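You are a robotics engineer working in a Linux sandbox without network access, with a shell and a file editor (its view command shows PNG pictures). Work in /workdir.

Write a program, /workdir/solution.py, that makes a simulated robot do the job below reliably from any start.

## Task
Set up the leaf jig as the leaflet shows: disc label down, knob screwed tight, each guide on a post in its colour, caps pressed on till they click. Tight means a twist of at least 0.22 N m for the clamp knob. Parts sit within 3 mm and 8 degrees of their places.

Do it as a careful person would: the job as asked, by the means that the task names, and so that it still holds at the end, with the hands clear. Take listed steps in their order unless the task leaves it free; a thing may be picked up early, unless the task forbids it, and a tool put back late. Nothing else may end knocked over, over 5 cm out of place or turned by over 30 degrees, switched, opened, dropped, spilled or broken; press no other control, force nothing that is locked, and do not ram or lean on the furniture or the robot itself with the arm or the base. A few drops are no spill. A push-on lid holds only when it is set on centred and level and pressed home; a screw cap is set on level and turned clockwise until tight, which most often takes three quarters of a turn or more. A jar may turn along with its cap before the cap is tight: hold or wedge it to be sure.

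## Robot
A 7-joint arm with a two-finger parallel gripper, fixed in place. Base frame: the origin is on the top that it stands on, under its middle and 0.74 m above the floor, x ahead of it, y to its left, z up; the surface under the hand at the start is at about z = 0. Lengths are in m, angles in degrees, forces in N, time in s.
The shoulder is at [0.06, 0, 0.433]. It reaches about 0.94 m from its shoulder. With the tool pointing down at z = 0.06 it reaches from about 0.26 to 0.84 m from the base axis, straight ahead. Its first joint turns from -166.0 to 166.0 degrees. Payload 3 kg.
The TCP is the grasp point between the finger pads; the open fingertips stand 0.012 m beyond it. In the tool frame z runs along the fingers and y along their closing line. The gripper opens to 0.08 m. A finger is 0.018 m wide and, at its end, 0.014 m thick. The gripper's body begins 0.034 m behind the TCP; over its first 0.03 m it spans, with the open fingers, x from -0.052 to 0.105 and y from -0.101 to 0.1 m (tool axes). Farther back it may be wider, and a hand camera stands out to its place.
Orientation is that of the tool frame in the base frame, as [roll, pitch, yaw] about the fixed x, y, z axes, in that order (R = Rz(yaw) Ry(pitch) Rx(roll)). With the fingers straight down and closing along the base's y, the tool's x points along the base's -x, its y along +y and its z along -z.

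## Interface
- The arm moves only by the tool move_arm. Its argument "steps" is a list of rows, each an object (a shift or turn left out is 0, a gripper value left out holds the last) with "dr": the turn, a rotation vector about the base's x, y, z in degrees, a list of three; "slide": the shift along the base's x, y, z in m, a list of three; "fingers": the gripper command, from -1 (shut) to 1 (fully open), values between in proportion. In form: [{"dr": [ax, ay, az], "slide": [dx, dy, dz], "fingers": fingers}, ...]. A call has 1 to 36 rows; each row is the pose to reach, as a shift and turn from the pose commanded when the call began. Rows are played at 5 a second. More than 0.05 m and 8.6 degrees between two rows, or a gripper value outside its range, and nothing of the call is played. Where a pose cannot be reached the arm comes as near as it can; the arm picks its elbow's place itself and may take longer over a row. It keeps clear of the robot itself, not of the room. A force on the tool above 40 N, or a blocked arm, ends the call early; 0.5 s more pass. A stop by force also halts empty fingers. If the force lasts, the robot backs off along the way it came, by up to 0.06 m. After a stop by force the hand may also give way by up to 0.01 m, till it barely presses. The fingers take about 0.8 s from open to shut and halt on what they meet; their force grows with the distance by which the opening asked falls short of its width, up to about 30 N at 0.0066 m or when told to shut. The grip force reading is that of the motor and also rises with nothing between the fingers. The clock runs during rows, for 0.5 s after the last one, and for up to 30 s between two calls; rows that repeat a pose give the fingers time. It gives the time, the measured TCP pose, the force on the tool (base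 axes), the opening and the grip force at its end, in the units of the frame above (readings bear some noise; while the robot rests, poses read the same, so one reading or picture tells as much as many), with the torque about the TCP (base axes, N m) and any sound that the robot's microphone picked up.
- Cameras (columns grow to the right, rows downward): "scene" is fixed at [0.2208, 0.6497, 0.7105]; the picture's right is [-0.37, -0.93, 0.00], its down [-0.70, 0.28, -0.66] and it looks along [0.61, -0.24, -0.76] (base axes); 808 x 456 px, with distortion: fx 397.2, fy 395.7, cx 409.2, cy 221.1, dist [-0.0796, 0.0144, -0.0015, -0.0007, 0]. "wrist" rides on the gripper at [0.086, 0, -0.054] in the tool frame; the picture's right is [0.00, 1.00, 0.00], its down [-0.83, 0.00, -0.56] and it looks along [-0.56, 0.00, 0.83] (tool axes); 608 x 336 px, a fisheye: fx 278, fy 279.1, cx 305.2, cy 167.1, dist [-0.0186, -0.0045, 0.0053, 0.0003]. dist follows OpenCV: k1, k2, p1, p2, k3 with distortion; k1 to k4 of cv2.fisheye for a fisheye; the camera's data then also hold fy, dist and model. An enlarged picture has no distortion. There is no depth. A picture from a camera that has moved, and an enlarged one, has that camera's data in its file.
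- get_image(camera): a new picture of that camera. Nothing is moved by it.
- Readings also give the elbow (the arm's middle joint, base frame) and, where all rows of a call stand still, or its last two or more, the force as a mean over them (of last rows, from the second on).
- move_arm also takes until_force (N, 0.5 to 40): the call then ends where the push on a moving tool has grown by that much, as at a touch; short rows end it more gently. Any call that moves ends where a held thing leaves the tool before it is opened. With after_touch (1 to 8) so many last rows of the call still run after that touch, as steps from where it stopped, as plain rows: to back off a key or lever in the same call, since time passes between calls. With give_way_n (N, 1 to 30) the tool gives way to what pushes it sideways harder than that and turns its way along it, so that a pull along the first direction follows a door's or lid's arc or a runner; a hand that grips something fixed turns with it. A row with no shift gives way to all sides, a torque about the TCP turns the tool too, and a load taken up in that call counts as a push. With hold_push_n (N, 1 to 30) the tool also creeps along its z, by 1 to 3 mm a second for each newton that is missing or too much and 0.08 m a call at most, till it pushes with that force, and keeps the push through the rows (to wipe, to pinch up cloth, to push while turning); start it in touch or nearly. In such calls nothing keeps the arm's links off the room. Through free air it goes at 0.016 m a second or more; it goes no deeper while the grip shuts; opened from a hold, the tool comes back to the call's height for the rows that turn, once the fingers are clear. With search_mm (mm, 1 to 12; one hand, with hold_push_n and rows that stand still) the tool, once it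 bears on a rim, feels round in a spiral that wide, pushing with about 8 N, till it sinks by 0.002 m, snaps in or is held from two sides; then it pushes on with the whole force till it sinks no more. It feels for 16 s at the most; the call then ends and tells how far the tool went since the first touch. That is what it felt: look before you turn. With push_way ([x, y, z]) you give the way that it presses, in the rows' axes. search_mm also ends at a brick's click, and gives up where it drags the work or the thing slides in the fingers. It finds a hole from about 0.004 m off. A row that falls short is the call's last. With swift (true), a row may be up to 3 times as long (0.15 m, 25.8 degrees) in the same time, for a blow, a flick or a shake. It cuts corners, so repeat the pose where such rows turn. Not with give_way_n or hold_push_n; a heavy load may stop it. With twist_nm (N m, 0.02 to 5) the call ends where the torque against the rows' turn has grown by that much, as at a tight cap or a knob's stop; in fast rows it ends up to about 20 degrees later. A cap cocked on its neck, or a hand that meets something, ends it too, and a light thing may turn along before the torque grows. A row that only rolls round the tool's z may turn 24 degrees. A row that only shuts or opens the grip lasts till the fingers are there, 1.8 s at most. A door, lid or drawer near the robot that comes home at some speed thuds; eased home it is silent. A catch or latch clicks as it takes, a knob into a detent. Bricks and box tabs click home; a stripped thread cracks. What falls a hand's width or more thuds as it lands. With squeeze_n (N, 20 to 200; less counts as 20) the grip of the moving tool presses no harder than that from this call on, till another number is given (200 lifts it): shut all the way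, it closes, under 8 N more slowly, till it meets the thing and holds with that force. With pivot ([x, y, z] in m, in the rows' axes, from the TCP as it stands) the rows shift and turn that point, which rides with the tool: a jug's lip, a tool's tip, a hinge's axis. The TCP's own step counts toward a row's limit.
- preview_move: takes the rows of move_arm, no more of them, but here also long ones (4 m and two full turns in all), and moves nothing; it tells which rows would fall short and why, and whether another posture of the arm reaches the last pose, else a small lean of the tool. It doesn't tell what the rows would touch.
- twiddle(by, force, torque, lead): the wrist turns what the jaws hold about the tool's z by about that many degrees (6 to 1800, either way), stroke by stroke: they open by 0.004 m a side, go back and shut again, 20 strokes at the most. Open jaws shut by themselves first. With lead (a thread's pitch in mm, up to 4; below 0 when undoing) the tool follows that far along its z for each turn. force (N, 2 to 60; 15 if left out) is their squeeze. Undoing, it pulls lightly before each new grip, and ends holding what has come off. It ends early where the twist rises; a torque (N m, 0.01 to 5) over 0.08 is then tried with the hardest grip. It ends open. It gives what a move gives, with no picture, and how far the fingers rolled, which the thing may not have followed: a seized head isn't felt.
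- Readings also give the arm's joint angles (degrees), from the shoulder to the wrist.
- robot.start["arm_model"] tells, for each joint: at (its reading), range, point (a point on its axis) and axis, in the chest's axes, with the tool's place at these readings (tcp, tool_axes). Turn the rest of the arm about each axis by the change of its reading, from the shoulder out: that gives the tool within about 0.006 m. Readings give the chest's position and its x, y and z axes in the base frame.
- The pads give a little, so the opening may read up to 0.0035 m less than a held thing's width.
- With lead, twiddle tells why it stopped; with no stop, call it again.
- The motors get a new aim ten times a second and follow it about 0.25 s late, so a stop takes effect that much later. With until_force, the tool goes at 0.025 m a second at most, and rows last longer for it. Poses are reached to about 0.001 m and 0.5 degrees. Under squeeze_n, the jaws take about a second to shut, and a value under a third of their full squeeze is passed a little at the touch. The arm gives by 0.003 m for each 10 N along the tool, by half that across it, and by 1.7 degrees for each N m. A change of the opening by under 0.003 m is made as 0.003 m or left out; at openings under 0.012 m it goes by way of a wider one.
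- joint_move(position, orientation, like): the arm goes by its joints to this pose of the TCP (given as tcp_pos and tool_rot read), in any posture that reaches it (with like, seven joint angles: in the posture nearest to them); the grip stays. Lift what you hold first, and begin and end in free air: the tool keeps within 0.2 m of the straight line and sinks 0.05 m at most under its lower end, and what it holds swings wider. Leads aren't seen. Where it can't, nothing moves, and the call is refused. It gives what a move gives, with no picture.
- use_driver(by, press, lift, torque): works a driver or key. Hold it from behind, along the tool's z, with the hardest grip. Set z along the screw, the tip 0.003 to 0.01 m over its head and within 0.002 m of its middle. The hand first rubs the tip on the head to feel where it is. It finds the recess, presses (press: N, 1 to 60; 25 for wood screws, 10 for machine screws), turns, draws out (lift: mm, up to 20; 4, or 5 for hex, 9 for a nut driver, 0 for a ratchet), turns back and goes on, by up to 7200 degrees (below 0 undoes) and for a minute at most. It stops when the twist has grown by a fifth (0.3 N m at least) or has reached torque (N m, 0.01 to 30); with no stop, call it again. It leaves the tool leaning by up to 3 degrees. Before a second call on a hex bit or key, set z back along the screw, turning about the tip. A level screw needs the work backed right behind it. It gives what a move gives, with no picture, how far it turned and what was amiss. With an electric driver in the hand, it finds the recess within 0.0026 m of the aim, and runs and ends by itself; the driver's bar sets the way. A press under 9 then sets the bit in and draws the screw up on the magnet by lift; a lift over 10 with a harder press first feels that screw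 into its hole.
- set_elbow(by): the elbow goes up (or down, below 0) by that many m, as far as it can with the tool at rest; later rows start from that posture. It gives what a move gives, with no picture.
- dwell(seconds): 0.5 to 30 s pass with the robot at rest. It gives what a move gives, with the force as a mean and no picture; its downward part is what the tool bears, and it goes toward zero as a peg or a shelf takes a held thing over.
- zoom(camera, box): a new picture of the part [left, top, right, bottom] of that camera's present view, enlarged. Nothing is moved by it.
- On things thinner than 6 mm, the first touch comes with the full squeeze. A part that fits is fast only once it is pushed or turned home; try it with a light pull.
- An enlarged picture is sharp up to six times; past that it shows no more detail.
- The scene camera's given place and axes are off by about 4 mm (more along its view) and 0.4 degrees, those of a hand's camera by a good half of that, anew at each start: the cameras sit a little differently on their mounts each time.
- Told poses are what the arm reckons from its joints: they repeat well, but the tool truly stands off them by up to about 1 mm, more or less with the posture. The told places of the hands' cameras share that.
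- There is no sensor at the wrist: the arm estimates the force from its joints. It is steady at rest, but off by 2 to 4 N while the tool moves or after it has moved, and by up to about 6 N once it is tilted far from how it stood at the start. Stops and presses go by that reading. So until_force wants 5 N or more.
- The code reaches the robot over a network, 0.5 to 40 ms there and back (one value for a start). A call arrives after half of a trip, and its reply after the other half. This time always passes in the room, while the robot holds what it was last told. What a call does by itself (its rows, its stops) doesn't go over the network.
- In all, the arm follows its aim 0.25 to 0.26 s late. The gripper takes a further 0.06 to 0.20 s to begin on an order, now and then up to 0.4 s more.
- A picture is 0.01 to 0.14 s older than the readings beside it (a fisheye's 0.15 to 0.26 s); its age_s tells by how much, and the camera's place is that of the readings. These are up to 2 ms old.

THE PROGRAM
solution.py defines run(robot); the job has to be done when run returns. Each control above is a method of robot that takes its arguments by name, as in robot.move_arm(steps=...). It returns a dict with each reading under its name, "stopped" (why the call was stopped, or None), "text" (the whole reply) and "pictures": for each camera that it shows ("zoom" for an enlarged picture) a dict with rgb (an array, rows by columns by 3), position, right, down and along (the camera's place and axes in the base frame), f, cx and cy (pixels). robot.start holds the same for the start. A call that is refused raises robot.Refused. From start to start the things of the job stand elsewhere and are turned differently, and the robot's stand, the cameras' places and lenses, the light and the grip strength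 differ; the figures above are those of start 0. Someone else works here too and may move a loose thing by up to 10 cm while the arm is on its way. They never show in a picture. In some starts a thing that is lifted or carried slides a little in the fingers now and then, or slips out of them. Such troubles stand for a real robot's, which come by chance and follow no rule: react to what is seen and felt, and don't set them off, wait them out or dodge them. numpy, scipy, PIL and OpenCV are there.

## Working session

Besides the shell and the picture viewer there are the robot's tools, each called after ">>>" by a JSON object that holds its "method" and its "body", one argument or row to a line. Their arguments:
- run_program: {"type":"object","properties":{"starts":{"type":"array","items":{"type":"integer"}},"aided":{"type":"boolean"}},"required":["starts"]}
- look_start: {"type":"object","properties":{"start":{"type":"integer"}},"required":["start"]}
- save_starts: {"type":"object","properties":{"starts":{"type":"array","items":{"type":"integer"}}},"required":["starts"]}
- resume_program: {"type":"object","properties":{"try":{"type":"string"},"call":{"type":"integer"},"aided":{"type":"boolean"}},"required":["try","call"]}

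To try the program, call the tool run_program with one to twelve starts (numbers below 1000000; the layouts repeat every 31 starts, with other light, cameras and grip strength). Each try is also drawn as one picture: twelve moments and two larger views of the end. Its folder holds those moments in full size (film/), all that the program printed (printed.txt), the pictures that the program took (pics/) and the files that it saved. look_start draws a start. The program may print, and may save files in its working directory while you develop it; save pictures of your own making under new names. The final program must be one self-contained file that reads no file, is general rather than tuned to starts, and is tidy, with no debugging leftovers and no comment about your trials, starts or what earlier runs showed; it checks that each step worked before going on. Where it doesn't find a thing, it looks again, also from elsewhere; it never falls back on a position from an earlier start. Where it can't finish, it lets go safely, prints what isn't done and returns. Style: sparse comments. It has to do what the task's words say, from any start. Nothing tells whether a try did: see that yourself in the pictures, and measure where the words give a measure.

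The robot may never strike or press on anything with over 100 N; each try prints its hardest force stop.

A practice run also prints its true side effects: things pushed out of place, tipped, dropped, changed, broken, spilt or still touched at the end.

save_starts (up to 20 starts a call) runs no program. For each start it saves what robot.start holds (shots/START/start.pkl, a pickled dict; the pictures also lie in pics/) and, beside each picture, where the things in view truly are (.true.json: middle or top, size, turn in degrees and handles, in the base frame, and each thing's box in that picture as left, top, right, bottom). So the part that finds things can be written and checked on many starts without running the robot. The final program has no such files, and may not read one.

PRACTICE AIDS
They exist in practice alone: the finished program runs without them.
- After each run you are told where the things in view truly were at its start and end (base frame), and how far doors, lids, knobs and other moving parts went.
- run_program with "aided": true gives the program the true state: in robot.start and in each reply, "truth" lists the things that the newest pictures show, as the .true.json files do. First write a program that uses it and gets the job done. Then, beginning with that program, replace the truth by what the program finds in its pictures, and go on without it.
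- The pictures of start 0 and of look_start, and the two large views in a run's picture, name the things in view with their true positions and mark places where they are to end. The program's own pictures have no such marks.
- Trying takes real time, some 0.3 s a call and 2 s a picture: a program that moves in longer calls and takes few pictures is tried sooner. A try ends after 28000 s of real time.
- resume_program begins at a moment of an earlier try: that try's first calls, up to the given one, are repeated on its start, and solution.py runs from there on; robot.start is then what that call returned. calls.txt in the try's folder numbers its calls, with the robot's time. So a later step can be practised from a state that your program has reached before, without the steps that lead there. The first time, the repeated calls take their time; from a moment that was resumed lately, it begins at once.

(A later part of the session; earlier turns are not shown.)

```bash
cd /workdir; cat src/50_room.py src/60_grasp.py
```

```text
# ---------------------------------------------------------------- the room

OVERHEAD, ASLANT, LOW = -34, 0, 18
HOVER = 45 * MM


def hover(plan):
    return plan.pose.shifted(-HOVER * plan.way)


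def poses_of(poses):
    return np.array([pose.p for pose in poses]), np.array([pose.R for pose in poses])


class Room:
    """What is known of the table, and the ways in which the arm gets about over it and looks at it."""

    LEVELS = (0.1, 0.12, 0.145, 0.18, 0.22, 0.28, 0.34, 0.42)

    def __init__(self, arm, chain):
        self.arm, self.chain, self.random = arm, chain, np.random.default_rng(0)
        self.carved, self.relief = (Relief(vec(0.35, 0.3, 0), 0.75, 5 * MM) for _ in range(2))
        self.table = self.jig = self.rack = self.leaflet = None
        self.disc_in_rack = False
        self.seated, self.doubts, self.leads = [], [], {kind.name: [] for kind in LOOSE_KINDS}

    @property
    def fixed(self):
        return [(JIG, self.jig)] + [(seat.kind.shape, self.jig @ seat.pose) for seat in self.seated]

    def known_scenes(self):
        scenes = [self.fixed] if self.jig else []
        scenes += [[(LEAFLET, self.leaflet)]] if self.leaflet else []
        scenes += [[(RACK, self.rack)]] if self.rack else []
        return scenes + [[(LABEL, self.rack @ IN_RACK)]] if self.disc_in_rack else scenes

    def redraw(self):
        """Only the leaflet is tall. Off the table there is air near the robot, and farther out there may be a wall."""
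        height = self.carved.height
        if self.leaflet:
            aside = box_distance(self.leaflet.inverse @ self.carved.cells, *bounds(LEAFLET)) > 0.06
            height = np.where(aside, np.minimum(height, CLUTTER), height)
        height = np.where(morph(self.table, cv2.MORPH_DILATE, 11), height, 1)
        height[~morph(self.table, cv2.MORPH_ERODE, 2) & (self.carved.distance(0 * X) < 0.66)] = 0
        self.relief.set(np.where(box_distance(self.relief.cells, *STAND) == 0, STAND[1][2], height))
        for scene in self.known_scenes():
            self.relief.stamp(scene)

    def headroom(self, points, p, R, margin):
        return self.relief.gap(carry(p, R, points), margin).min(1)

    def arm_headroom(self, postures):
        centres, radii = self.chain.spheres(postures)
        return self.relief.gap(centres[:, :, None] + radii[:, None, None] * BALL, 0.02).min((1, 2))

    def postures(self, poses):
        """A posture for each tool pose, and a cost that also counts the room and the way there."""
        postures, cost = self.chain.solve(poses)
        gap = self.arm_headroom(postures)
        cost += np.abs(postures - self.arm.joints).mean(1) / 150 + np.maximum(0, 1 - gap / 0.03)
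        return postures, np.where(gap > 0.005, cost, np.inf)

    def easiest(self, plans):
        """The plan that costs least when the arm's posture is counted too, and that posture at its hover."""
        plans, best = sorted(plans, key=lambda plan: plan.cost), (np.inf, None, None)
        while plans and plans[0].cost + 1 < best[0]:
            batch, plans = plans[:40], plans[40:]
            postures, cost = self.postures([plan.pose for plan in batch])
            postures, reached = self.chain.descend(postures, *poses_of([hover(plan) for plan in batch]), 10)
            cost = np.where(reached & (self.chain.clearance(postures) > 0.01), cost, np.inf) + [p.cost for p in batch]
            best = min(best, (cost.min(), batch[cost.argmin()], postures[cost.argmin()]), key=lambda item: item[0])
        return best[1:]

    def routes(self, goal, posture):
        """Ways up, across by the joints and down again, the low and direct ones first."""
        chain, detours = self.chain, np.vstack([0.05 * Z, 0.12 * towards(np.arange(0, 360, 60))])
        ends, stops, rising = [self.arm.aim, goal], np.array([self.arm.joints, posture]), np.ones(2, bool)
        least = np.minimum(0.02, chain.clearance(stops) - 2 * MM)
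        for level in self.LEVELS:
            lifted = [end.shifted(max(0, level - end.p[2]) * Z) for end in ends]
            raised, reached = chain.descend(stops, *poses_of(lifted), 12)
            rising &= reached & (chain.clearance(raised) > least)
            ends = [up if rises else end for end, up, rises in zip(ends, lifted, rising)]
            stops = np.where(rising[:, None], raised, stops)
            yield level, ends, stops
            for between in (stops.mean(0), *stops):
                vias = np.tile(between, (len(detours), 1))
                p, R = chain.forward(vias)[:2]
                vias, reached = chain.descend(vias, p + detours + max(0, level - p[0, 2]) * Z, R, 12)
                yield from ((level, ends, [stops[0], via, stops[1]]) for via in vias[reached])

    def leeway(self, stops):
        path, outline = np.linspace(stops[:-1], stops[1:], 40).reshape(-1, 7), self.arm.outline
        (p, R), own = self.chain.forward(path)[:2], self.chain.clearance(path)
        return min(self.headroom(outline, p, R, 0.02).min(), self.arm_headroom(path).min(),
                   carry(p, R, outline)[..., 2].min() - 0.045, own.min() + 0.01 - min(0, own[0]))

    def swing(self, goal, posture):
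        """Goes by the joints; if the robot refuses that, the tool is led along the same way."""
        arm = self.arm
        try:
            arm.jump(goal, posture)
        except arm.robot.Refused:
            for pose in [*self.chain.poses(np.linspace(arm.joints, posture, 6))[1:-1], goal]:
                arm.go(pose)

    def try_travel(self, goal, posture):
        """Goes by a route that is both clear and low; stays and says so if there is none."""
        arm, best, route = self.arm, -np.inf, None
        for level, ends, stops in self.routes(goal, posture):
            price = level * (0.12 if arm.held else 0.03) + len(stops) * 2 * MM
            if 0.02 - price > best:
                gap = self.leeway(stops)
                if gap > 0 and min(gap, 0.02) - price > best:
                    best, route = min(gap, 0.02) - price, (ends, stops)
            elif len(stops) == 2:
                break
        if route is None:
            return False
        ends, stops = route
        path = np.vstack([np.linspace(a, b, 2 + int(np.abs(b - a).max() / 90))[1:] for a, b in zip(stops, stops[1:])])
        arm.go(ends[0])
        for pose, via in zip([*self.chain.poses(path)[:-1], ends[1]], path):
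            self.swing(pose, via)
        arm.go(goal, **({"until_force": 12} if goal.p[2] < CLUTTER else {}))
        return True

    def travel(self, goal, posture):
        if not self.try_travel(goal, posture):
            raise Trouble("there is no clear way")

    def visit(self, point, leans, facing=None):
        """Takes the camera to one viewpoint on a point for each lean, from sides that differ."""
        mount, yaws = self.arm.eye.mount, np.arange(0, 360, 30) + self.random.uniform(0, 30)
        options = np.array(list(product(yaws, set(leans), (0.25, 0.33, 0.42))))
        R = tool_down(options[:, 0], options[:, 1])
        ways = -R @ mount.R[:, 2]
        p = point + ways * options[:, 2:] - R @ mount.p
        poses, sight = [Pose(*pair) for pair in zip(p, R)], point + ways[:, None] * np.linspace(0.035, 0.2, 24)[:, None]
        postures, cost = self.postures(poses)
        cost += 4 * options[:, 2] + (self.relief.gap(sight, 0) < 0).sum(1)
        cost[(self.headroom(self.arm.outline, p, R, 0.03) < 0.03) | (p[:, 2] < 0.15)] = np.inf
        if facing is not None:
            cost[ways @ facing < 0.3] = np.inf
        for lean in leans:
            wish = cost + 4 * (options[:, 1] != lean)
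            best = next((k for k in np.argsort(wish)[:5]
                         if np.isfinite(wish[k]) and self.try_travel(poses[k], postures[k])), None)
            if best is None:
                raise Trouble("there is no room to look")
            yield
            cost += 5 * np.maximum(0, 1 - angle(ways, ways[best]) / 65) ** 2

    def survey(self):
        """Pictures of the whole table, taken from above all that may stand on it."""
        arm, views, level, self.doubts = self.arm, [], 0.34, []
        arm.go(arm.aim.shifted(max(0, level - arm.aim.p[2]) * Z))
        bearings = np.arange(-30, 101, 26) + (0 if self.table is None else self.random.uniform(-10, 10))
        for side in (-1, 1):
            poses = [Pose(flat(self.chain.shoulder) + 0.43 * towards(bearing) + level * Z,
                          tool_down(bearing + 105 * side, -12)) for bearing in bearings[::-side]]
            for pose, posture, cost in zip(poses, *self.chain.solve(poses)):
                if np.isfinite(cost) and self.try_travel(pose, posture):
                    views.append(arm.wide())
        if not views:
            raise Trouble("there is no way to look over the table")
        arm.eye.balance(views)
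        self.carved.set(np.full(self.carved.height.shape, TALL))
        for view in views:
            self.carved.carve(view)
        green = np.argwhere(morph(self.carved.height == 0, cv2.MORPH_OPEN, 4))[:, ::-1].astype(np.int32)
        if len(green) < 100:
            raise Trouble("the table wasn't seen")
        self.table = cv2.fillConvexPoly(np.zeros(self.carved.height.shape, np.uint8), cv2.convexHull(green), 1) > 0
        self.redraw()
        return views

    def on_table(self, point, margin=0.0):
        around = flat(point) + margin * towards(np.arange(0, 360, 45))
        return self.table[self.relief.index(around)].all() and box_distance(around, *STAND).min() > 0

    def gather_leads(self, view):
        for kind in LOOSE_KINDS:
            self.leads[kind.name] = [lead for lead in self.leads[kind.name] if not view.shows_bare(lead[0], 14)]
            self.leads[kind.name] += [lead for lead in view.blobs(kind, self.fixed) if self.on_table(lead[0])]

    def glance(self):
        view = self.arm.wide()
        self.carved.carve(view)
        self.gather_leads(view)
        self.redraw()
        return view

    def forget(self, point, radius):
        """Gives up what was known of the free space near a point, for new views to carve it."""
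        near = self.carved.distance(point) < radius
        self.carved.set(np.where(near, np.maximum(self.carved.height, 0.055), self.carved.height))

    def best_lead(self, kind):
        """The likeliest place of a loose part of that kind, or None."""
        if not self.leads[kind.name]:
            return None
        places, likeness = (np.array(column) for column in zip(*self.leads[kind.name]))
        votes = likeness * np.minimum((norm(places[:, None] - places) < 0.018).sum(1), 3)
        for name, place in self.doubts:
            votes[(name == kind.name) & (norm(flat(places - place)) < 0.025)] *= 0.1
        return places[votes.argmax()] if votes.max() > 0.08 else None

    def lead_near(self, kind, point):
        """The likeliest place of such a part within a hand's width of a point, else that point."""
        near = [(likeness - 15 * norm(place - point), k) for k, (place, likeness) in enumerate(self.leads[kind.name])]
        return self.leads[kind.name][max(near)[1]][0] if near and max(near)[0] > -0.2 else point

    def suspect(self, kind, place):
        self.leads[kind.name].append((vec(*place[:2], LEAD_LEVEL), 4.0))

    def drop_leads(self, point):
        for name, leads in self.leads.items():
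            self.leads[name] = [lead for lead in leads if norm(flat(lead[0] - point)) > 0.035]

    def find_leaflet(self, views):
        guess = max((scan(view, LEAFLET_PROBES, range(0, 360, 4), 8 * MM) for view in views), key=lambda f: f.score)
        front = guess.pose @ (0.09 * X)
        near = sorted(views, key=lambda view: angle(view.camera.R[:, 2], front - view.camera.p))[:4]
        found = fit(LEAFLET, guess.pose, near, [15, 15, 0.1, 0.01, 0.01, 5], (16, 10, 6, 3))
        self.leaflet = found.pose if guess.score > 0.7 else None
        self.redraw()

    def hunches(self, views, probes, yaws):
        """Up to three places on the table that match the probes, with the view that showed each."""
        found = []
        for guess, view in sorted(((scan(view, probes, yaws), view) for view in views), key=lambda g: -g[0].score):
            if self.on_table(guess.pose.p) and all(norm(guess.pose.p - pose.p) > 0.04 for pose, _ in found):
                found.append((guess.pose, view))
        return found[:3]

    def find_jig(self, views):
        """Finds the jig, and by it the camera's true place on the hand."""
        eye = self.arm.eye
        for pose, _ in self.hunches(views, JIG_PROBES, range(0, 180, 6)):
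            middle, mount = pose.p + 0.025 * Z, eye.mount
            close = [self.arm.zoom(middle, 0.12) for _ in self.visit(middle, [OVERHEAD] + [ASLANT] * 4 + [LOW])]
            pose = fit(JIG, pose, close, [10, 10, 0.01, 0.01, 0.01, 10], (10, 6, 4)).pose

            def sightings(x):
                return [Sighting(view, view.hand @ mount.nudged(x, mount.p), JIG, pose.nudged(x[6:], pose.p),
                                 view.carried) for view in close]

            x, score, _ = refine(sightings, [2, 2, 2, 0.3, 0.3, 0.3, 5, 5, 0.3, 0.01, 0.01, 3], (6, 4, 2, 1, 0.7))
            if score > 0.5:
                eye.mount, self.jig = mount.nudged(x, mount.p), pose.nudged(x[6:], pose.p)
                return self.redraw()
        raise Trouble("the jig wasn't found")

    def follow_jig(self, views):
        """Lays the jig on new views, and gives how far it turns out to have moved."""
        def refit(pose):
            return fit(JIG, pose, views, [5, 5, 0.01, 0.01, 0.01, 4], (7, 4, 2, 1, 0.7), self.fixed[1:])

        found = refit(self.jig)
        if found.score < 0.5:
            yaw = heading(self.jig.R[:, 0])
            found = refit(scan(self.arm.wide(), JIG_PROBES, yaw + np.arange(-88, 90, 4)).pose)
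        if found.score < 0.5:
            raise Trouble("the jig is out of sight")
        moved = norm(found.pose @ (POST_RADIUS * X) - self.jig @ (POST_RADIUS * X))
        self.jig = found.pose
        self.redraw()
        return moved

    def fit_rack(self, pose, views):
        found = fit(LABEL, pose @ IN_RACK, views, [6, 8, 1.5, 0.01, 2, 8], (10, 6, 3, 2, 1), [(RACK, pose)], pose.R)
        return Fit(found.pose @ IN_RACK.inverse, found.score)

    def find_disc(self, views):
        """Finds the disc in its rack, with x out of the label."""
        for pose, view in self.hunches(views, DISC_PROBES, range(0, 360, 8)):
            if (view.camera.p - pose.p) @ pose.R[:, 0] < 0:
                pose = pose.turned(turn(Z, 180), pose.p)
            middle = pose @ IN_RACK.p
            close = []
            for _ in self.visit(middle, [ASLANT, LOW, ASLANT], pose.R[:, 0]):
                self.glance()
                close.append(self.arm.zoom(middle, 0.09))
            found = self.fit_rack(pose, close)
            if found.score > 0.5:
                self.rack, self.disc_in_rack = found.pose, True
                return self.redraw()
        raise Trouble("the disc wasn't found in its rack")

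    def free_spots(self, near):
        """Places on the bare table with room all round, the best first."""
        room = ndimage.distance_transform_edt(self.table & (self.relief.height == 0)) * self.relief.step
        cost = (np.maximum(0, 0.11 - room) * 12 + self.relief.distance(near)
                + 3 * np.abs(self.relief.distance(self.chain.shoulder) - 0.5))
        cost, spots = np.where(room > 0.05, cost, np.inf), []
        while len(spots) < 4 and np.isfinite(cost.min()):
            spots.append(self.relief.cells.reshape(-1, 3)[cost.argmin()])
            cost[self.relief.distance(spots[-1]) < 0.06] = np.inf
        return spots


# ---------------------------------------------------------------- grasps

Grasp = namedtuple("Grasp", "pose way width opening in_hand cost")
Drag = namedtuple("Drag", "pose way shift cost")
LEANS = np.arange(-45, 28, 4)


def slant(in_hand):
    """The angle between a held part's axis and the fingers."""
    return angle(in_hand.R[:, 2], -Z)


def landing_tilts(in_hand):
    """How far from upright a held part is at each lean that the hand can take on the table."""
    return angle(tool_down(0, LEANS) @ in_hand.R[:, 2], Z)


def fits_seat(in_hand):
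    return slant(in_hand) < 8


def grasp_frames(kind, pose):
    """For each grip and lean: the tool's axes if the pads lay flat on the part, its true axes, and the way in."""
    for grip in kind.grips:
        across = pose.R @ grip.across
        roll = 90 - angle(across, Z)
        if abs(roll) > 42:
            continue
        down = unit(across * across[2] - Z)
        upright = np.column_stack([np.cross(across, down), across, down])
        axis = -pose.R[:, 2] @ upright
        for ease in [0] + [np.clip(roll, -12, 12)] * int(abs(roll) > 6):
            eased = upright @ turn(X, ease)
            for lean in [np.degrees(np.arctan2(-axis[0], axis[2])), *np.arange(-45, 31, 7.5)]:
                if abs(lean) < 50:
                    yield grip, upright @ turn(Y, -lean), eased @ turn(Y, -lean), eased[:, 2], abs(ease), abs(lean)


def surroundings(kind, pose, views, room):
    """A fine map of what stands round a part, without the part itself."""
    local = Relief(pose.p, 0.06, MM)
    for view in views:
        local.carve(view)
    floor = 0 if (pose @ corners(kind.shape))[:, 2].min() < BOARD / 2 else BOARD
    eyes = [pose.p + 20 * Z, min((view.camera.p for view in views), key=lambda eye: angle(eye - pose.p, Z))]
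    hidden = [first_hit([(kind.shape, pose)], eye, (local.cells + floor * Z - eye).reshape(-1, 3))[1] for eye in eyes]
    own = morph((np.max(hidden, axis=0) >= 0).reshape(local.height.shape), cv2.MORPH_DILATE, 2.5)
    height = np.minimum(local.height, -room.relief.gap(local.cells, 5 * MM))
    height = np.where(own, np.minimum(height, floor), height)
    overhang = cv2.dilate(height * (height > 0.07), disk(7))
    local.set(np.maximum(height, overhang))
    for scene in room.known_scenes():
        local.stamp(scene)
    return local


def gaps(points, local, room, margin):
    return np.where(local.holds(points), local.gap(points, margin), room.relief.gap(points, margin))


def crowding(points, local, room, margins):
    """A cost for each set of points by the widest (side, top) margin that it keeps, infinite if it keeps none."""
    cost = np.zeros(len(points))
    for (side, top), price in zip(margins, (np.inf, 1.0, 0.3)):
        live = np.isfinite(cost)
        cost[live] += np.where(gaps(points[live], local, room, side * MM).min(1) < top * MM, price, 0)
    return cost


def plan_grasps(kind, pose, local, room):
    """The clear grasps on a part, with a cost mostly for the regrasps that each would leave."""
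    if kind.is_round and angle(pose.R[:, 2], Z) % 178 > 2:
        level = unit(np.cross(Z, pose.R[:, 2]))
        pose = Pose(pose.p, np.column_stack([level, np.cross(pose.R[:, 2], level), pose.R[:, 2]]))
    grasps = []
    variants = np.array(list(product(kind.depths, (0, -3.5, 3.5, -6, 6), (7, 4, 2.5)))) * MM
    offsets = variants[:, 1:2] * X - variants[:, :1] * Z
    habit = np.array([sum(c) for c in product(kind.depths.values(), (0, 0.7, 0.7, 1.8, 1.8), (0, 0.3, 0.9))])
    for grip, flush, R, way, ease, lean in grasp_frames(kind, pose):
        middle, openings = pose @ grip.middle, grip.width + 2 * variants[:, 2]
        p = middle + offsets @ R.T
        shut, hand = (p[:, None] + points @ R.T for points in (finger_points(grip.width + MM), HAND_POINTS))
        tips = shut + np.sign(finger_points(MM)[:, 1:2]) * R[:, 1] * variants[:, None, 2:]
        cost = (habit + ease / 12 + (lean / 45) ** 2 + crowding(shut, local, room, [(0, 0.5)])
                + crowding(np.hstack([tips, tips - 0.015 * way]), local, room, [(1, 0.8), (3, 1.2), (5, 1.5)])
                + crowding(np.hstack([hand, hand - HOVER * way]), local, room, [(8, 3), (15, 6), (25, 10)]))
        if not kind.is_round:
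            on_part = pose.inverse @ np.hstack([tips, middle + (np.hstack([shut, hand]) - middle) @ R @ flush.T])
            cost[((on_part[..., 0] > 10.4 * MM) & (on_part[..., 2] < 2.2 * MM)).any(1)] = np.inf
        k = cost.argmin()
        if np.isfinite(cost[k]):
            in_hand = Pose(middle + flush @ offsets[k], flush).inverse @ pose
            regrasps = np.interp(landing_tilts(in_hand).min(), (0, 15, 30, 55, 105, 125, 180),
                                 (1, 1.03, 1.3, 2, 2.05, 2.6, 3))
            cost[k] += slant(in_hand) / 8 if fits_seat(in_hand) else 5 * regrasps
            grasps.append(Grasp(Pose(p[k], R), way, grip.width, openings[k], in_hand, cost[k]))
    return grasps


def touches(kind, pose):
    """Poses in which the tips of the shut fingers rest on the part, with where they touch and how far they lean."""
    own, fingers = Relief(pose.p, 0.08, MM), finger_points(0)
    own.set(np.nan_to_num(own.surface([(kind.shape, pose)]), nan=-1))
    tips = fingers[:, 2] == fingers[:, 2].max()
    for spot, yaw, lean in product(pose @ kind.spots, range(0, 360, 15), range(-45, 37, 9)):
        R = tool_down(yaw, lean)
        p = spot - R @ vec(8.8 * np.sign(lean), 0, 12) * MM
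        lift = -own.gap(p + fingers[tips] @ R.T, MM).min() * Z
        if own.gap(p + lift + fingers[~tips] @ R.T, 2 * MM).min() > MM:
            yield Pose(p + lift, R), spot + lift, abs(lean)


def plan_drags(kind, pose, local, room):
    """Ways to slide a part along under the fingertips, with a cost for how hard it would then be to take."""
    body, middle = pose @ corners(kind.shape), flat(pose @ kind.grips[0].middle)
    shifts = (vec(20, 40, 70)[:, None, None] * MM * towards(np.arange(0, 360, 20))).reshape(-1, 1, 3)

    def swept(points):
        return np.hstack([points + share * shifts for share in np.linspace(0, 1, 9)])

    def remoteness(points):
        return np.maximum(0, np.abs(norm(flat(points - room.chain.shoulder)) - 0.5) - 0.22)

    open_hand = np.vstack([finger_points(kind.grips[0].width + 0.012), HAND_POINTS])
    blocked = [np.isinf(crowding(middle + (body[:, 2].min() + 0.015) * Z + open_hand @ R.T + shifts, local, room,
                                 [(4, 0.5)])) for R in tool_down(np.arange(0, 360, 15))]
    steady = np.abs(gaps(flat(body) + shifts, local, room, 0) + body[:, 2].min()).max(1) < BOARD / 2
    ends = middle + shifts[:, 0]
    cost = (4 * np.mean(blocked, axis=0) + crowding(swept(body), local, room, [(0, -2.5)]) + 6 * norm(shifts[:, 0])
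            + 60 * remoteness(ends) + 1.5 * ~steady + [0 if room.on_table(end, 0.04) else np.inf for end in ends])
    best, feet = np.argsort(cost)[:36], body[body[:, 2] < body[:, 2].min() + 1.5 * MM]
    shifts, cost, drags = shifts[best], cost[best], []
    for touch, contact, lean in touches(kind, pose):
        footing = ((feet - contact) @ unit(shifts[:, 0]).T).max(0) / max(contact[2] - feet[0, 2], 0.01)
        total = (cost + lean / 45 + 5 * np.clip(0.8 - footing, 0, 0.5)
                 + crowding(swept(touch @ finger_points(0)), local, room, [(1, 0), (3, 1)])
                 + crowding(swept(touch @ HAND_POINTS), local, room, [(8, 3), (15, 6), (25, 10)]))
        total[remoteness(touch.p + shifts[:, 0]) > max(0.05, remoteness(touch.p))] = np.inf
        if np.isfinite(total.min()):
            drags.append(Drag(touch, -Z, shifts[total.argmin(), 0], total.min()))
    return drags
```

```bash
cd /workdir; cat src/30_sight.py; cat dev/trace.py; cat dev/ed.py; cat dev/tr.sh
```

```text
# ---------------------------------------------------------------- pictures

class Eye:
    """What all pictures of the wrist camera share: its place on the hand and its colour cast."""

    def __init__(self, start):
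        picture = start["pictures"]["wrist"]
        axes = Rotation.from_matrix(np.column_stack([picture[k] for k in ("right", "down", "along")])).as_matrix()
        self.mount = tool_pose(start).inverse @ Pose(vec(*picture["position"]), axes)
        self.cast = vec(0, 0)

    def balance(self, views):
        """Takes the colour cast from the green table top."""
        hues = np.vstack([chroma(view.smooth).reshape(-1, 2) for view in views])
        green = (hues[:, 0] < -0.09) & (norm(hues - TABLE_HUE) < 0.2)
        if green.any():
            self.cast = np.median(hues[green], axis=0) - TABLE_HUE


TABLE_HUE = vec(-0.18, -0.16)
LEAD_LEVEL = 17 * MM


def chroma(rgb):
    return np.log((rgb[..., ::2] + 4) / (rgb[..., 1:2] + 4))


def disk(radius):
    size = 2 * max(0, round(radius)) + 1
    return cv2.getStructuringElement(cv2.MORPH_ELLIPSE, (size, size))


def morph(mask, operation, radius):
    return cv2.morphologyEx(mask.astype(np.uint8), operation, disk(radius)) > 0


class View:
    """One picture, with the pose of the hand that took it and what that hand hid."""

    def __init__(self, picture, eye, hand, carried):
        self.rgb, self.eye, self.hand, self.carried = np.asarray(picture["rgb"]), eye, hand, carried
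        self.size = np.array(self.rgb.shape[1::-1])
        self.focal = vec(picture["f"], picture.get("fy", picture["f"]))
        self.middle = vec(picture["cx"], picture["cy"])
        self.bend = np.append(1, picture["dist"])[::-1] if picture.get("model") == "fisheye" else None

    @property
    def camera(self):
        return self.hand @ self.eye.mount

    @property
    def smooth(self):
        return cv2.GaussianBlur(self.rgb.astype(np.float32), (0, 0), np.clip(self.focal[0] / 700, 0.7, 2))

    def radius(self, theta):
        return np.tan(theta) if self.bend is None else theta * np.polyval(self.bend, theta ** 2)

    def project(self, local):
        aside = np.maximum(norm(local[..., :2]), 1e-9)
        theta = np.minimum(np.arctan2(aside, local[..., 2]), 1.5)
        return self.middle + self.focal * local[..., :2] * (self.radius(theta) / aside)[..., None]

    def pixels(self, points):
        return self.project(self.camera.inverse @ points)

    def rays(self, pixels):
        offset, thetas = (pixels - self.middle) / self.focal, np.linspace(0, 1.45, 3000)
        theta = np.interp(norm(offset), self.radius(thetas), thetas)[..., None]
        return np.concatenate([unit(offset) * np.sin(theta), np.cos(theta)], axis=-1) @ self.camera.R.T

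    def scale(self, point):
        """Pixels to a metre at that point."""
        return self.focal[0] / norm(point - self.camera.p)

    def inside(self, pixels, margin=0):
        return ((pixels >= margin) & (pixels <= self.size - 1 - margin)).all(-1)

    def sample(self, image, points, outside=0):
        pixels = self.pixels(points)
        u, v = np.moveaxis(np.clip(pixels.round().astype(int), 0, self.size - 1), -1, 0)
        return np.where(self.inside(pixels), image[v, u], outside)

    def silhouette(self, scene, grow=4):
        columns, rows = -(-self.size // 3)
        pixels = np.dstack(np.meshgrid(np.arange(columns), np.arange(rows))).reshape(-1, 2) * 3.0 + 1
        hit = first_hit(scene, self.camera.p, self.rays(pixels))[1].reshape(rows, columns) >= 0
        return morph(hit.repeat(3, 0).repeat(3, 1)[:self.size[1], :self.size[0]], cv2.MORPH_DILATE, grow)

    @cached_property
    def open(self):
        """The pixels that show the room."""
        shown = ~self.silhouette(self.carried, self.focal[0] / 45)
        if self.bend is not None:
            shown &= norm(np.dstack(np.meshgrid(*map(np.arange, self.size))) - self.middle) < self.size[0] / 2 - 6
        return shown

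    @cached_property
    def masks(self):
        rgb = self.smooth
        u, v = np.moveaxis(chroma(rgb) - self.eye.cast.astype(np.float32), -1, 0)
        green = (u < -0.095) & (u > -0.45) & (np.abs(v + 0.16) < 0.2)
        wood = (u > 0.14) & (u < 0.5) & (v < -0.22) & (v > -0.7) & (v < -0.8 * u)
        lit = np.where(wood, rgb[..., 1] / 1.25, rgb[..., 1])[(green | wood) & self.open]
        light = rgb.max(-1) / (np.median(lit) if len(lit) else 80)
        green &= light > 0.12
        neutral = np.hypot(u - 0.04, v + 0.07) < 0.16
        masks = {"green": green, "wood": wood & (light > 0.62), "white": neutral & (light > 0.9),
                 "red": (u > 0.6) & (u + v > 0.45), "blue": (v - u > 0.7) & (v > 0.25), "bluish": v - u > 0.1,
                 "brass": (v < -0.75) & (u > 0.1) & (u + v < -0.3),
                 "black": (light < 0.66) & (np.hypot(u - 0.06, v + 0.1) < 0.3) & ~green}
        return {paint: mask & self.open for paint, mask in masks.items()}

    @cached_property
    def floor(self):
        """Per pixel the height of the bare table or board that it shows, infinite where it shows anything else."""
        seam = self.focal[0] / 200
        bare = morph(self.masks["green"] | self.masks["wood"], cv2.MORPH_CLOSE, seam)
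        _, labels, stats, _ = cv2.connectedComponentsWithStats(morph(bare, cv2.MORPH_OPEN, seam).astype(np.uint8))
        bare &= (labels > 0) & (stats[labels, cv2.CC_STAT_AREA] > 1500)
        table = morph(self.masks["green"], cv2.MORPH_OPEN, seam)
        return np.where(bare, np.where(table, 0, BOARD), np.inf).astype(np.float32)

    def shows_bare(self, place, half):
        """Whether there is only table or board to be seen within half (mm) of a place."""
        spread = np.linspace(-half, half, 9)
        return np.isfinite(self.sample(self.floor, flat(place) + grid(spread, spread, [BOARD / MM]), np.inf)).all()

    def blobs(self, kind, fixed):
        """Where blobs of a kind's paints lie that the fixed things don't explain, and how much each looks the part."""
        mask = np.any([self.masks[paint] for paint in kind.paints], axis=0)
        alike_fixed = [([solid for solid in shape if solid.paint in kind.paints], pose) for shape, pose in fixed]
        mask = morph(morph(mask, cv2.MORPH_OPEN, 1), cv2.MORPH_CLOSE, 1) & ~self.silhouette(alike_fixed, 3)
        ground = np.maximum(np.isfinite(self.floor), 0.4 * self.silhouette(fixed, 0))
        _, labels, stats, _ = cv2.connectedComponentsWithStats(mask.astype(np.uint8))
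        depth = cv2.distanceTransform(mask.astype(np.uint8), cv2.DIST_L2, 3)
        for k in np.flatnonzero(stats[1:, cv2.CC_STAT_AREA] > 20) + 1:
            blob = labels == k
            ray = self.rays(np.average(np.argwhere(blob)[:, ::-1], axis=0, weights=depth[blob] ** 2))
            if ray[2] > -0.45:
                continue
            place = self.camera.p + ray * (LEAD_LEVEL - self.camera.p[2]) / ray[2]
            usual = kind.area * (self.scale(place) * MM) ** 2
            around = morph(blob, cv2.MORPH_DILATE, 6) & ~morph(blob, cv2.MORPH_DILATE, 3)
            likeness = (np.exp(-2 * np.log(blob.sum() / usual) ** 2) * ground[around].mean() ** 1.5
                        * min(1, 14 * depth[blob].max() ** 2 / usual))
            if likeness > 0.03:
                yield place, likeness * -ray[2]


# ---------------------------------------------------------------- fitting shapes to pictures

TINTS = {
    "red": lambda r, g, b: 2 * (r - g) / (r + g + b + 20),
    "blue": lambda r, g, b: 2 * (b - r) / (r + g + b + 20),
    "brass": lambda r, g, b: 2 * (r - b) / (r + g + b + 20),
    "beige": lambda r, g, b: 6 * (r - b) / (r + g + b + 20),
    "black": lambda r, g, b: -np.log(np.maximum(np.maximum(r, 1.3 * g), b) + 8),
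    "hole": lambda r, g, b: -np.log(r + g + b + 8),
    "white": lambda r, g, b: np.log(np.minimum(np.minimum(r, g), b) + 8),
}
Sighting = namedtuple("Sighting", "view camera shape pose others")
Fit = namedtuple("Fit", "pose score support", defaults=[0])


def visible_outline(shape, pose, others, eye):
    """The parts of a shape's outline that stand against another paint and that nothing hides."""
    spacing = max(solid.radius for solid in shape) / 25
    pieces = [(*solid.contour(pose.inverse @ eye, spacing), k) for k, solid in enumerate(shape) if solid.paint in TINTS]
    points, along, outward = (np.vstack([piece[k] for piece in pieces]) for k in range(3))
    owner = np.concatenate([np.full(len(piece[0]), piece[3]) for piece in pieces])
    scene = [(shape, pose), *others]
    paints = np.array([solid.paint for solids, _ in scene for solid in solids] + ["none"])
    rays = pose @ (points + vec(-0.2, 0.4, 1)[:, None, None] * MM * outward) - eye
    ranges, met = (a.reshape(3, -1) for a in first_hit(scene, eye, rays.reshape(-1, 3)))
    clear = (paints[met[1:]] != paints[owner]) & ((1 - ranges[1:]) * norm(rays[1:]) < 3 * MM)
    keep = (met[0] == owner) & clear.all(0)
    return points[keep], along[keep], outward[keep], paints[owner[keep]]


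class Edges:
    """The edges of a picture that lie within reach (mm) of a shape's outline."""

    def __init__(self, sighting, reach):
        view, camera, shape, pose, others = sighting
        points, along, outward, paints = visible_outline(shape, pose, others, camera.p)
        local = camera.inverse @ pose
        at = view.project(local @ points)
        along, outward = (view.project(local @ (points + 0.1 * MM * way)) - at for way in (along, outward))
        normal = unit(along[:, ::-1] * vec(1, -1))
        scale = 10 * dot(outward, normal)
        normal, scale = normal * np.sign(scale)[:, None], np.abs(scale)
        keep = view.inside(at, 5)
        self.points, self.normal, self.scale, paints, at, along = (
            a[keep] for a in (points, normal, scale, paints, at, unit(along)))
        self.found, self.sharp = at, np.zeros(len(at), bool)
        if len(at):
            self.search(view.rgb.astype(np.float32), along, paints, np.maximum(0.7, reach * self.scale / 14))

    def search(self, rgb, along, paints, step):
        offsets = np.arange(-19, 20)
        spots = self.found[:, None] + (self.normal * step[:, None])[:, None] * offsets[:, None]
        profile = np.mean([cv2.remap(rgb, (spots + side * along[:, None]).astype(np.float32), None, cv2.INTER_LINEAR,
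                                     borderMode=cv2.BORDER_REPLICATE) for side in (-2, -1, 0, 1, 2)], axis=0)
        tint = np.empty(profile.shape[:2])
        for paint in set(paints):
            tint[paints == paint] = TINTS[paint](*np.moveaxis(profile[paints == paint], -1, 0))
        drop, offsets = tint[:, :-6] - tint[:, 6:], offsets[3:-3]
        best = (drop * (1 - 0.6 * (offsets / 16) ** 2)).argmax(1)
        self.sharp = drop[np.arange(len(best)), best] > 0.11
        slope = norm(profile[:, 2:-4] - profile[:, 4:-2])
        peak = np.where(np.abs(offsets - offsets[best, None]) <= 3, slope, 0).argmax(1)
        weight = np.where(np.abs(offsets - offsets[peak, None]) <= 2, slope, 0) ** 2 + 1e-12
        self.found = self.found + self.normal * (step * (weight @ offsets) / weight.sum(1))[:, None]

    def misses(self, sighting):
        at = sighting.view.project((sighting.camera.inverse @ sighting.pose) @ self.points)
        return dot(at - self.found, self.normal) / self.scale


def refine(sightings, slack, reaches):
    """Finds the x, of about the size of slack, that lays the outlines of sightings(x) on the pictures' edges.

    Also gives the share of the outlines that then lies on edges, and by how many points that outweighs the rest.
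    """
    x, slack = np.zeros(len(slack)), vec(*slack)
    for reach in reaches:
        edges = [Edges(sighting, reach) for sighting in sightings(x)]

        def misses(x):
            return np.concatenate([e.misses(sighting) for e, sighting in zip(edges, sightings(x))])

        miss = misses(x)
        J = np.column_stack([(misses(x + 0.01 * way) - miss) / 0.01 for way in np.eye(len(x))])
        trust = np.concatenate([e.sharp * 25 / max(len(e.sharp), 60) for e in edges])
        step, spread = np.zeros(len(x)), max(0.15, reach / 6)
        for width in (4, 2, 1, 1, 1):
            weighted = J.T * trust / ((width * spread) ** 2 + (miss + J @ step) ** 2)
            step = np.linalg.solve(weighted @ J + np.diag(slack ** -2), -weighted @ miss - x / slack ** 2)
        x = x + step
    errors = [np.where(e.sharp, np.abs(e.misses(sighting)) / np.maximum(0.4, 1.2 / e.scale), np.inf)
              for e, sighting in zip(edges, sightings(x))]
    share = np.mean([(error < 1).sum() / max(len(error), 12) for error in errors])
    return x, share, (2 * np.exp(-np.concatenate(errors) ** 2) - 1).sum()


def fit(shape, pose, views, slack, reaches, others=(), axes=np.eye(3)):
    """Refines a pose that may be off by slack: three shifts in mm and three turns in degrees along axes."""
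    middle, cameras = pose @ corners(shape).mean(0), [view.camera for view in views]
    sway = [0.5] * (3 * len(views)) if len(views) > 1 else []

    def sightings(x):
        moved, offsets = pose.nudged(x, middle, axes), x[6:].reshape(-1, 3) if sway else [0]
        return [Sighting(view, camera.shifted(offset * MM), shape, moved, [*others, *view.carried])
                for view, camera, offset in zip(views, cameras, offsets)]

    x, *merits = refine(sightings, [*slack, *sway], reaches)
    return Fit(pose.nudged(x, middle, axes), *merits)


def blob_planes(view, paints, near):
    """The normals of planes through the camera that touch the blob of these paints nearest to a point."""
    scale = view.scale(near)
    mask = np.any([view.masks[paint] for paint in paints], axis=0)
    mask = morph(morph(mask, cv2.MORPH_CLOSE, 0.7 * MM * scale), cv2.MORPH_OPEN, 1.5 * MM * scale)
    contours = cv2.findContours(mask.astype(np.uint8), cv2.RETR_EXTERNAL, cv2.CHAIN_APPROX_NONE)[0]
    depths = [(cv2.pointPolygonTest(c, view.pixels(near).tolist(), True), k) for k, c in enumerate(contours)
              if cv2.contourArea(c) > (10 * MM * scale) ** 2]
    if not depths or max(depths)[0] < -0.025 * scale:
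        return None
    rays = view.rays(contours[max(depths)[1]][:, 0].astype(float))
    axis = unit(rays.mean(0))
    ways = turn(axis, np.arange(0, 360, 15)) @ unit(np.cross(axis, view.camera.R[:, 0]))
    return unit(ways - ((rays / (rays @ axis)[:, None]) @ ways.T).max(0)[:, None] * axis)


ALL_TURNS = Rotation.random(5000, random_state=1).as_matrix().astype(np.float32)


def guesses(kind, views, near):
    """Poses in which the part's hull would touch the rims of its blobs in two views."""
    points, seen = corners(kind.shape), []
    for view in views:
        normals = blob_planes(view, kind.paints, near)
        if normals is not None:
            reach = np.column_stack([(n @ ALL_TURNS @ points.T).max(1) for n in normals])
            seen.append((normals, normals @ view.camera.p - reach))
    found = []
    for a, b in combinations(seen, 2):
        normals, wanted = np.vstack([a[0], b[0]]), np.hstack([a[1], b[1]])
        places = wanted @ np.linalg.pinv(normals).T
        miss = np.abs(places @ normals.T - wanted).mean(1)
        for _ in range(4):
            k = miss.argmin()
            found.append((miss[k], Pose(places[k], Rotation.from_matrix(ALL_TURNS[k]).as_matrix())))
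            miss[alike(kind, ALL_TURNS, ALL_TURNS[k], 40)] = np.inf
    rough = [pose for miss, pose in sorted(found, key=lambda item: item[0]) if miss < 3 * MM]
    poses = []
    for pose in [settled(kind, pose) for pose in rough] + rough[:8]:
        if not any(alike(kind, pose.R, p.R, 15) and norm(pose.p - p.p) < 6 * MM for p in poses):
            poses.append(pose)
    return poses


def settled(kind, pose):
    """The nearest pose that is upright, on its side or upside down."""
    tilt = angle(pose.R[:, 2], Z)
    return pose.turned(turn(np.cross(Z, pose.R[:, 2]), 90 * round(tilt / 90) - tilt), pose @ corners(kind.shape).mean(0))


def alike(kind, A, B, degrees):
    return (angle(A[..., 2], B[:, 2]) < degrees) & (kind.is_round | (angle(A[..., 0], B[:, 0]) < degrees))


def recognise(kind, views, near, others):
    """The pose near a point in which a part of this kind best explains the views."""
    fits = [fit(kind.shape, pose, views, [10] * 3 + [25] * 3, (6, 4, 2.5, 1.5, 1, 0.7), others)
            for pose in guesses(kind, views, near)]
    fits = [f for f in fits if -6 * MM < (f.pose @ corners(kind.shape))[:, 2].min() < 0.055]
    return max(fits, key=lambda f: f.support, default=Fit(None, 0.0))


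def scan(view, probes, yaws, step=4 * MM):
    """The standing pose in which probes (paint, weight, points) best match one picture."""
    pad = int(max(norm(flat(points)).max() for _, _, points in probes) / step) + 2
    count = round(0.9 / step) + 2 * pad
    low = flat(view.camera.p) - flat(vec(1, 1, 1)) * step * count / 2
    cells = low + step * np.dstack([*np.indices((count, count)), np.zeros((count, count))])

    @lru_cache(None)
    def layer(paint, z):
        mask = cv2.dilate(view.masks[paint].astype(np.float32), disk(paint == "bluish"))
        return cv2.GaussianBlur(view.sample(mask, cells + z * Z).astype(np.float32), (0, 0), 0.7)

    best = Fit(None, -np.inf)
    for yaw in yaws:
        total = np.zeros((count - 2 * pad,) * 2, np.float32)
        for paint, weight, points in probes:
            for x, y, z in points @ turn(Z, yaw).T:
                i, j = pad + round(x / step), pad + round(y / step)
                total += weight / len(points) * layer(paint, round(z, 3))[i:i + len(total), j:j + len(total)]
        if total.max() > best.score:
            i, j = np.unravel_index(total.argmax(), total.shape)
            best = Fit(standing(cells[i + pad, j + pad], yaw), total.max())
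    return best


JIG_PROBES = [("red", 0.25, grid([-77, 77], [0], [28, 34])), ("blue", 0.25, grid([0], [-77, 77], [28, 34])),
              ("white", 0.5, np.vstack([grid([-68, 68], [-25, 0, 25], [12]) @ turn(Z, a) for a in (45, -45)])),
              ("white", -0.5, np.vstack([grid([-86, 86], [-50, 0, 50], [12]) @ turn(Z, a) for a in (45, -45)]))]


def label_ring(radius, sides):
    points = IN_RACK @ ring(radius, 0, sides)
    return points[points[:, 2] > 40 * MM]


DISC_PROBES = [("bluish", 0.35, label_ring(56.4, 16)), ("white", 0.4, label_ring(49, 12)),
               ("wood", 0.25, grid([6, 25], [-40, 0, 40], [22])), ("bluish", -0.35, label_ring(47, 12)),
               ("white", -0.15, label_ring(68, 12))]
LEAFLET_PROBES = [("white", 0.5, np.vstack([grid([92], np.linspace(-195, 195, 14), [12]),
                                            grid([75], [-195, 195], [60]), grid([53], [-195, 195], [120])])),
                  ("green", 0.25, grid([112], np.linspace(-195, 195, 14), [0])),
                  ("white", -0.25, grid([112], np.linspace(-195, 195, 14), [0])),
                  ("green", 0.25, grid([90], [-226, 226], [0])), ("white", -0.25, grid([90], [-226, 226], [0]))]


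# ---------------------------------------------------------------- free space

class Relief:
    """For each cell of a map, the height up to which something may stand there."""

    LEVELS = vec(0, 4, 8, 12, 16, 20, 25, 31, 38, 46, 55, 65, 78, 92, 110, 130, 155, 180, 210, 240) * MM

    def __init__(self, middle, half, step):
        count = round(2 * half / step) + 1
        self.low, self.step = flat(middle - half), step
        self.cells = self.low + step * np.dstack([*np.indices((count, count)), np.zeros((count, count))])
        self.height = np.full((count, count), TALL, np.float32)
        self.grown = {}

    def carve(self, view):
        """What a sight line to the bare floor passes through is free."""
        height, near = self.height.copy(), self.distance(view.camera.p) < 2 * view.camera.p[2]
        for z in self.LEVELS[self.LEVELS < view.camera.p[2]]:
            todo = near & (height > z + 1e-6)
            free = view.sample(view.floor, self.cells[todo] + z * Z, np.inf) <= z + 1e-6
            height[todo] = np.where(free, z, height[todo])
        self.set(height)

    def distance(self, point):
        return norm(self.cells - flat(point))

    def set(self, height):
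        self.height, self.grown = height.astype(np.float32), {}

    def surface(self, scene):
        """The height of a scene's upper side in each cell, NaN where it has none."""
        top, eye = np.full(self.height.shape, np.nan), flat(scene[0][1].p) + 20 * Z
        near = self.distance(eye) < max(norm(flat(pose @ corners(shape) - eye)).max() for shape, pose in scene)
        ranges = first_hit(scene, eye, self.cells[near] - eye)[0]
        top[near] = np.where(np.isfinite(ranges), eye[2] * (1 - ranges), np.nan)
        return top

    def stamp(self, scene):
        top = self.surface(scene)
        self.set(np.where(np.isnan(top), self.height, top))

    def index(self, points):
        index = np.clip(np.rint((points - self.low)[..., :2] / self.step).astype(int), 0, len(self.height) - 1)
        return index[..., 0], index[..., 1]

    def holds(self, points):
        index = (points - self.low)[..., :2] / self.step
        return ((index >= 0) & (index <= len(self.height) - 1)).all(-1)

    def gap(self, points, margin):
        """How high each point is above all that stands within margin of it."""
        if margin not in self.grown:
            self.grown[margin] = cv2.dilate(self.height, disk(margin / self.step))
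        return points[..., 2] - self.grown[margin][self.index(points)]


# ======== DEV TRACE
import time as _time, pickle as _pickle, traceback as _tb, functools as _ft
np.set_printoptions(suppress=True, precision=1, linewidth=200)
_log = []; _rec = []; _S = dict(n=0, truth=None, depth=0, fits=[])
def _say(*a): _log.append(f"{_S['n']:4d} " + ' ' * _S['depth'] + ' '.join(str(x) for x in a))
def _f(x):
    if isinstance(x, Fit): return f"Fit({_f(x.pose)} s={x.score:.2f} sup={x.support:.0f})"
    if isinstance(x, Pose): return f'<{x.p / MM} tilt {angle(x.R[:, 2], Z):.1f}@{heading(x.R[:, 2]):.0f} x@{heading(x.R[:, 0]):.1f}>'
    if isinstance(x, (Kind, Seat)): return x.name
    if isinstance(x, Grasp): return f'Grasp({_f(x.pose)} open {x.opening / MM:.0f} inhand {_f(x.in_hand)} cost {x.cost:.2f})'
    if isinstance(x, Drag): return f'Drag({_f(x.pose)} by {x.shift / MM} cost {x.cost:.2f})'
    if isinstance(x, View): return 'V'
    if isinstance(x, np.ndarray): return str(x / MM) if x.shape == (3,) else str(x.round()) if x.size < 9 else 'arr'
    if isinstance(x, (list, tuple)): return '[' + ','.join(_f(y) for y in x) + ']' if len(x) < 5 and not (x and isinstance(x[0], Solid)) else f'[{len(x)}]'
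    if isinstance(x, float): return f'{x:.4f}'
    return str(x) if isinstance(x, (int, str, bool, type(None))) else type(x).__name__
def _wrap(owner, name, quiet=False):
    fn = owner[name] if isinstance(owner, dict) else getattr(owner, name)
    @_ft.wraps(fn)
    def w(*a, **k):
        if not quiet: _say('>', name, *[_f(x) for x in a[1:]])
        _S['depth'] += 1; t = _time.process_time()
        try: r = fn(*a, **k)
        except Exception as e:
            _S['depth'] -= 1; _say('!', name, repr(e)[:300]); raise
        _S['depth'] -= 1
        if r is not None: _say('=', name, _f(r), f'{_time.process_time() - t:.1f}s')
        if name == 'recognise' and r.pose is not None and _S['truth']:
            c = r.pose @ ((corners(a[0].shape).max(0) + corners(a[0].shape).min(0)) / 2)
            t = min(_S['truth'], key=lambda t: norm(vec(*t['centre']) - c)); _say('  truth', t['name'], (c - t['centre']) / MM, t.get('tilt'))
        if name == 'find_jig': _say('  jig', _f(a[0].jig), 'mount', a[0].arm.eye.mount.p / MM)
        if name == 'find_leaflet': _say('  leaflet', _f(a[0].leaflet))
        if name == 'check_hold': _say('  held', _f(a[0].arm.held.pose))
        return r
    if isinstance(owner, dict): owner[name] = w
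    else: setattr(owner, name, w)
for _n, _v in list(vars(Job).items()):
    if callable(_v) and not _n.startswith('_') and _n not in ('open_seats', 'persist', 'work', 'mount_part', 'mount_disc'): _wrap(Job, _n)
for _n in ('find_jig', 'find_leaflet', 'find_disc', 'survey'): _wrap(Room, _n)
for _n in ('follow_jig', 'best_lead', 'hunches', 'fit_rack'): _wrap(Room, _n, True)
for _n in ('recognise', 'plan_grasps', 'plan_drags'): _wrap(globals(), _n, True)
_fit0 = fit
def fit(shape, pose, views, *a, **k):
    r = _fit0(shape, pose, views, *a, **k)
    if _tb.extract_stack(limit=2)[0].name not in ('recognise', '<listcomp>'):
        _say('  fit', _f(r), 'moved', (r.pose.p - pose.p) / MM, pose.turn_to(r.pose)); _S['fits'].append((_S['n'], shape, r.pose, views)) if 'REPLAY' in globals() else 0
    return r
_cases = []
_vi = View.__init__
def _vinit(self, *a):
    _vi(self, *a); self._n = _S['n']; arm = _S.get('job') and _S['job'].arm
    self._w = arm.width if arm else 0.08; self._held = (arm.held.kind.name, tuple(arm.held.pose)) if arm and arm.held else None
View.__init__ = _vinit
_ji = Job.__init__
def _jinit(self, robot): _ji(self, robot); _S['job'] = self
Job.__init__ = _jinit
def _case(what, kind, views, where):
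    job = _S['job']; r = job.room; T = lambda p: p and tuple(p)
    _cases.append(dict(what=what, n=_S['n'], kind=kind.name, where=tuple(where) if isinstance(where, Pose) else where, truth=_S['truth'],
        views=[(v._n, tuple(v.hand), v._w, v._held) for v in views], mount=tuple(job.arm.eye.mount), cast=job.arm.eye.cast, joints=job.arm.joints,
        jig=T(r.jig), rack=T(r.rack), leaflet=T(r.leaflet), seated=[x.name for x in r.seated], table=np.packbits(r.table), aim=tuple(job.arm.aim),
        carved=(r.carved.height * 500).round().astype(np.uint8)))
_rec0, _sur0 = recognise, surroundings
def recognise(kind, views, near, *a): _case('recognise', kind, views, near); return _rec0(kind, views, near, *a)
def surroundings(kind, pose, views, *a): _case('plan', kind, views, pose); return _sur0(kind, pose, views, *a)
class _Robot:
    def __init__(s, robot): s.r = robot; s.start = robot.start; s.Refused = robot.Refused
    def __getattr__(s, name):
        def call(**k):
            _S['n'] += 1
            try: r = getattr(s.r, name)(**k)
            except s.r.Refused as e:
                _rec.append((name, k, str(e))); _say('REFUSED', name, e); raise
            _rec.append((name, k, {a: ({c: {x: y for x, y in p.items() if x != 'rgb'} for c, p in b.items()} if a == 'pictures' else b) for a, b in r.items()}))
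            if r.get('truth'): _S['truth'] = r['truth']
            if name in ('move_arm', 'joint_move', 'twiddle'):
                ex = {a: b for a, b in r.items() if a in ('heard', 'fingers rolled', 'the tool went since the first touch') or 'reach' in a}
                o = {a: b for a, b in k.items() if a not in ('steps', 'position', 'orientation', 'like', 'push_way')}
                _say('.', name, o or '', vec(*r['tcp_pos']) / MM, 'F', vec(*r['ft_force']), 'w', r['width'], r['gripper_force'], 'q', np.round(r['joint angles']).astype(int) if name == 'joint_move' else '', (r['stopped'] or '')[:110], ex or '')
            if name == 'preview_move' and r.get('would fall short'): _say('preview', r['text'])
            return r
        return call
_back0 = Job.back_off
def _back(self):
    _S['troubles'] = _S.get('troubles', 0) + 1
    if _S['troubles'] > _MAXT: raise SystemError('dev abort')
    return _back0(self)
Job.back_off = _back
_MAXT = 12
_run0 = run
def run(robot):
    t = _time.time(); c = _time.process_time()
    _rec.append({a: ({c: {x: y for x, y in p.items() if x != 'rgb'} for c, p in b.items()} if a == 'pictures' else b) for a, b in robot.start.items()})
    try: _run0(_Robot(robot))
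    except Exception:
        _say(_tb.format_exc()); print(_tb.format_exc()[-(30 if _S.get('troubles', 0) > _MAXT else 700):])
        if 'REPLAY' in globals(): raise
    finally:
        print(f"calls {_S['n']} wall {_time.time() - t:.0f} cpu {_time.process_time() - c:.0f}")
        if 'REPLAY' not in globals():
            open('trace.txt', 'w').write('\n'.join(_log) + '\n'); _pickle.dump(_rec, open('replies.pkl', 'wb'))
            import gzip; _pickle.dump(_cases, gzip.open('cases.pkl', 'wb'))
S='/workdir/src/15_shapes.py'; V='/workdir/src/30_sight.py'; R='/workdir/src/50_room.py'; G='/workdir/src/60_grasp.py'; J='/workdir/src/70_job.py'; A='/workdir/src/40_arm.py'; C='/workdir/src/20_chain.py'; B='/workdir/src/10_base.py'
def sub(f, a, b, n=1):
    s=open(f).read(); assert s.count(a)==n, (f,a,s.count(a)); open(f,'w').write(s.replace(a,b))
def between(f, a, b, new):
    s=open(f).read(); i=s.index(a); j=s.index(b,i+1) if b else len(s); open(f,'w').write(s[:i]+new+s[j:])
#!/bin/bash
# tr.sh RUN from to [all]
f=/workdir/runs/$1/trace.txt
if [ -z "$4" ]; then awk -v a=$2 -v b=$3 '$1>=a && $1<=b' $f | grep -v "joint_move\|\. move_arm  \[.*q   $\|> find \|= find \|follow_jig\|check_hold\|> let_go\|> hover_over\|> choose_grasp\|> back_off\|! pick\|> close_on" | cut -c1-215
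else awk -v a=$2 -v b=$3 '$1>=a && $1<=b' $f | cut -c1-215; fi
```

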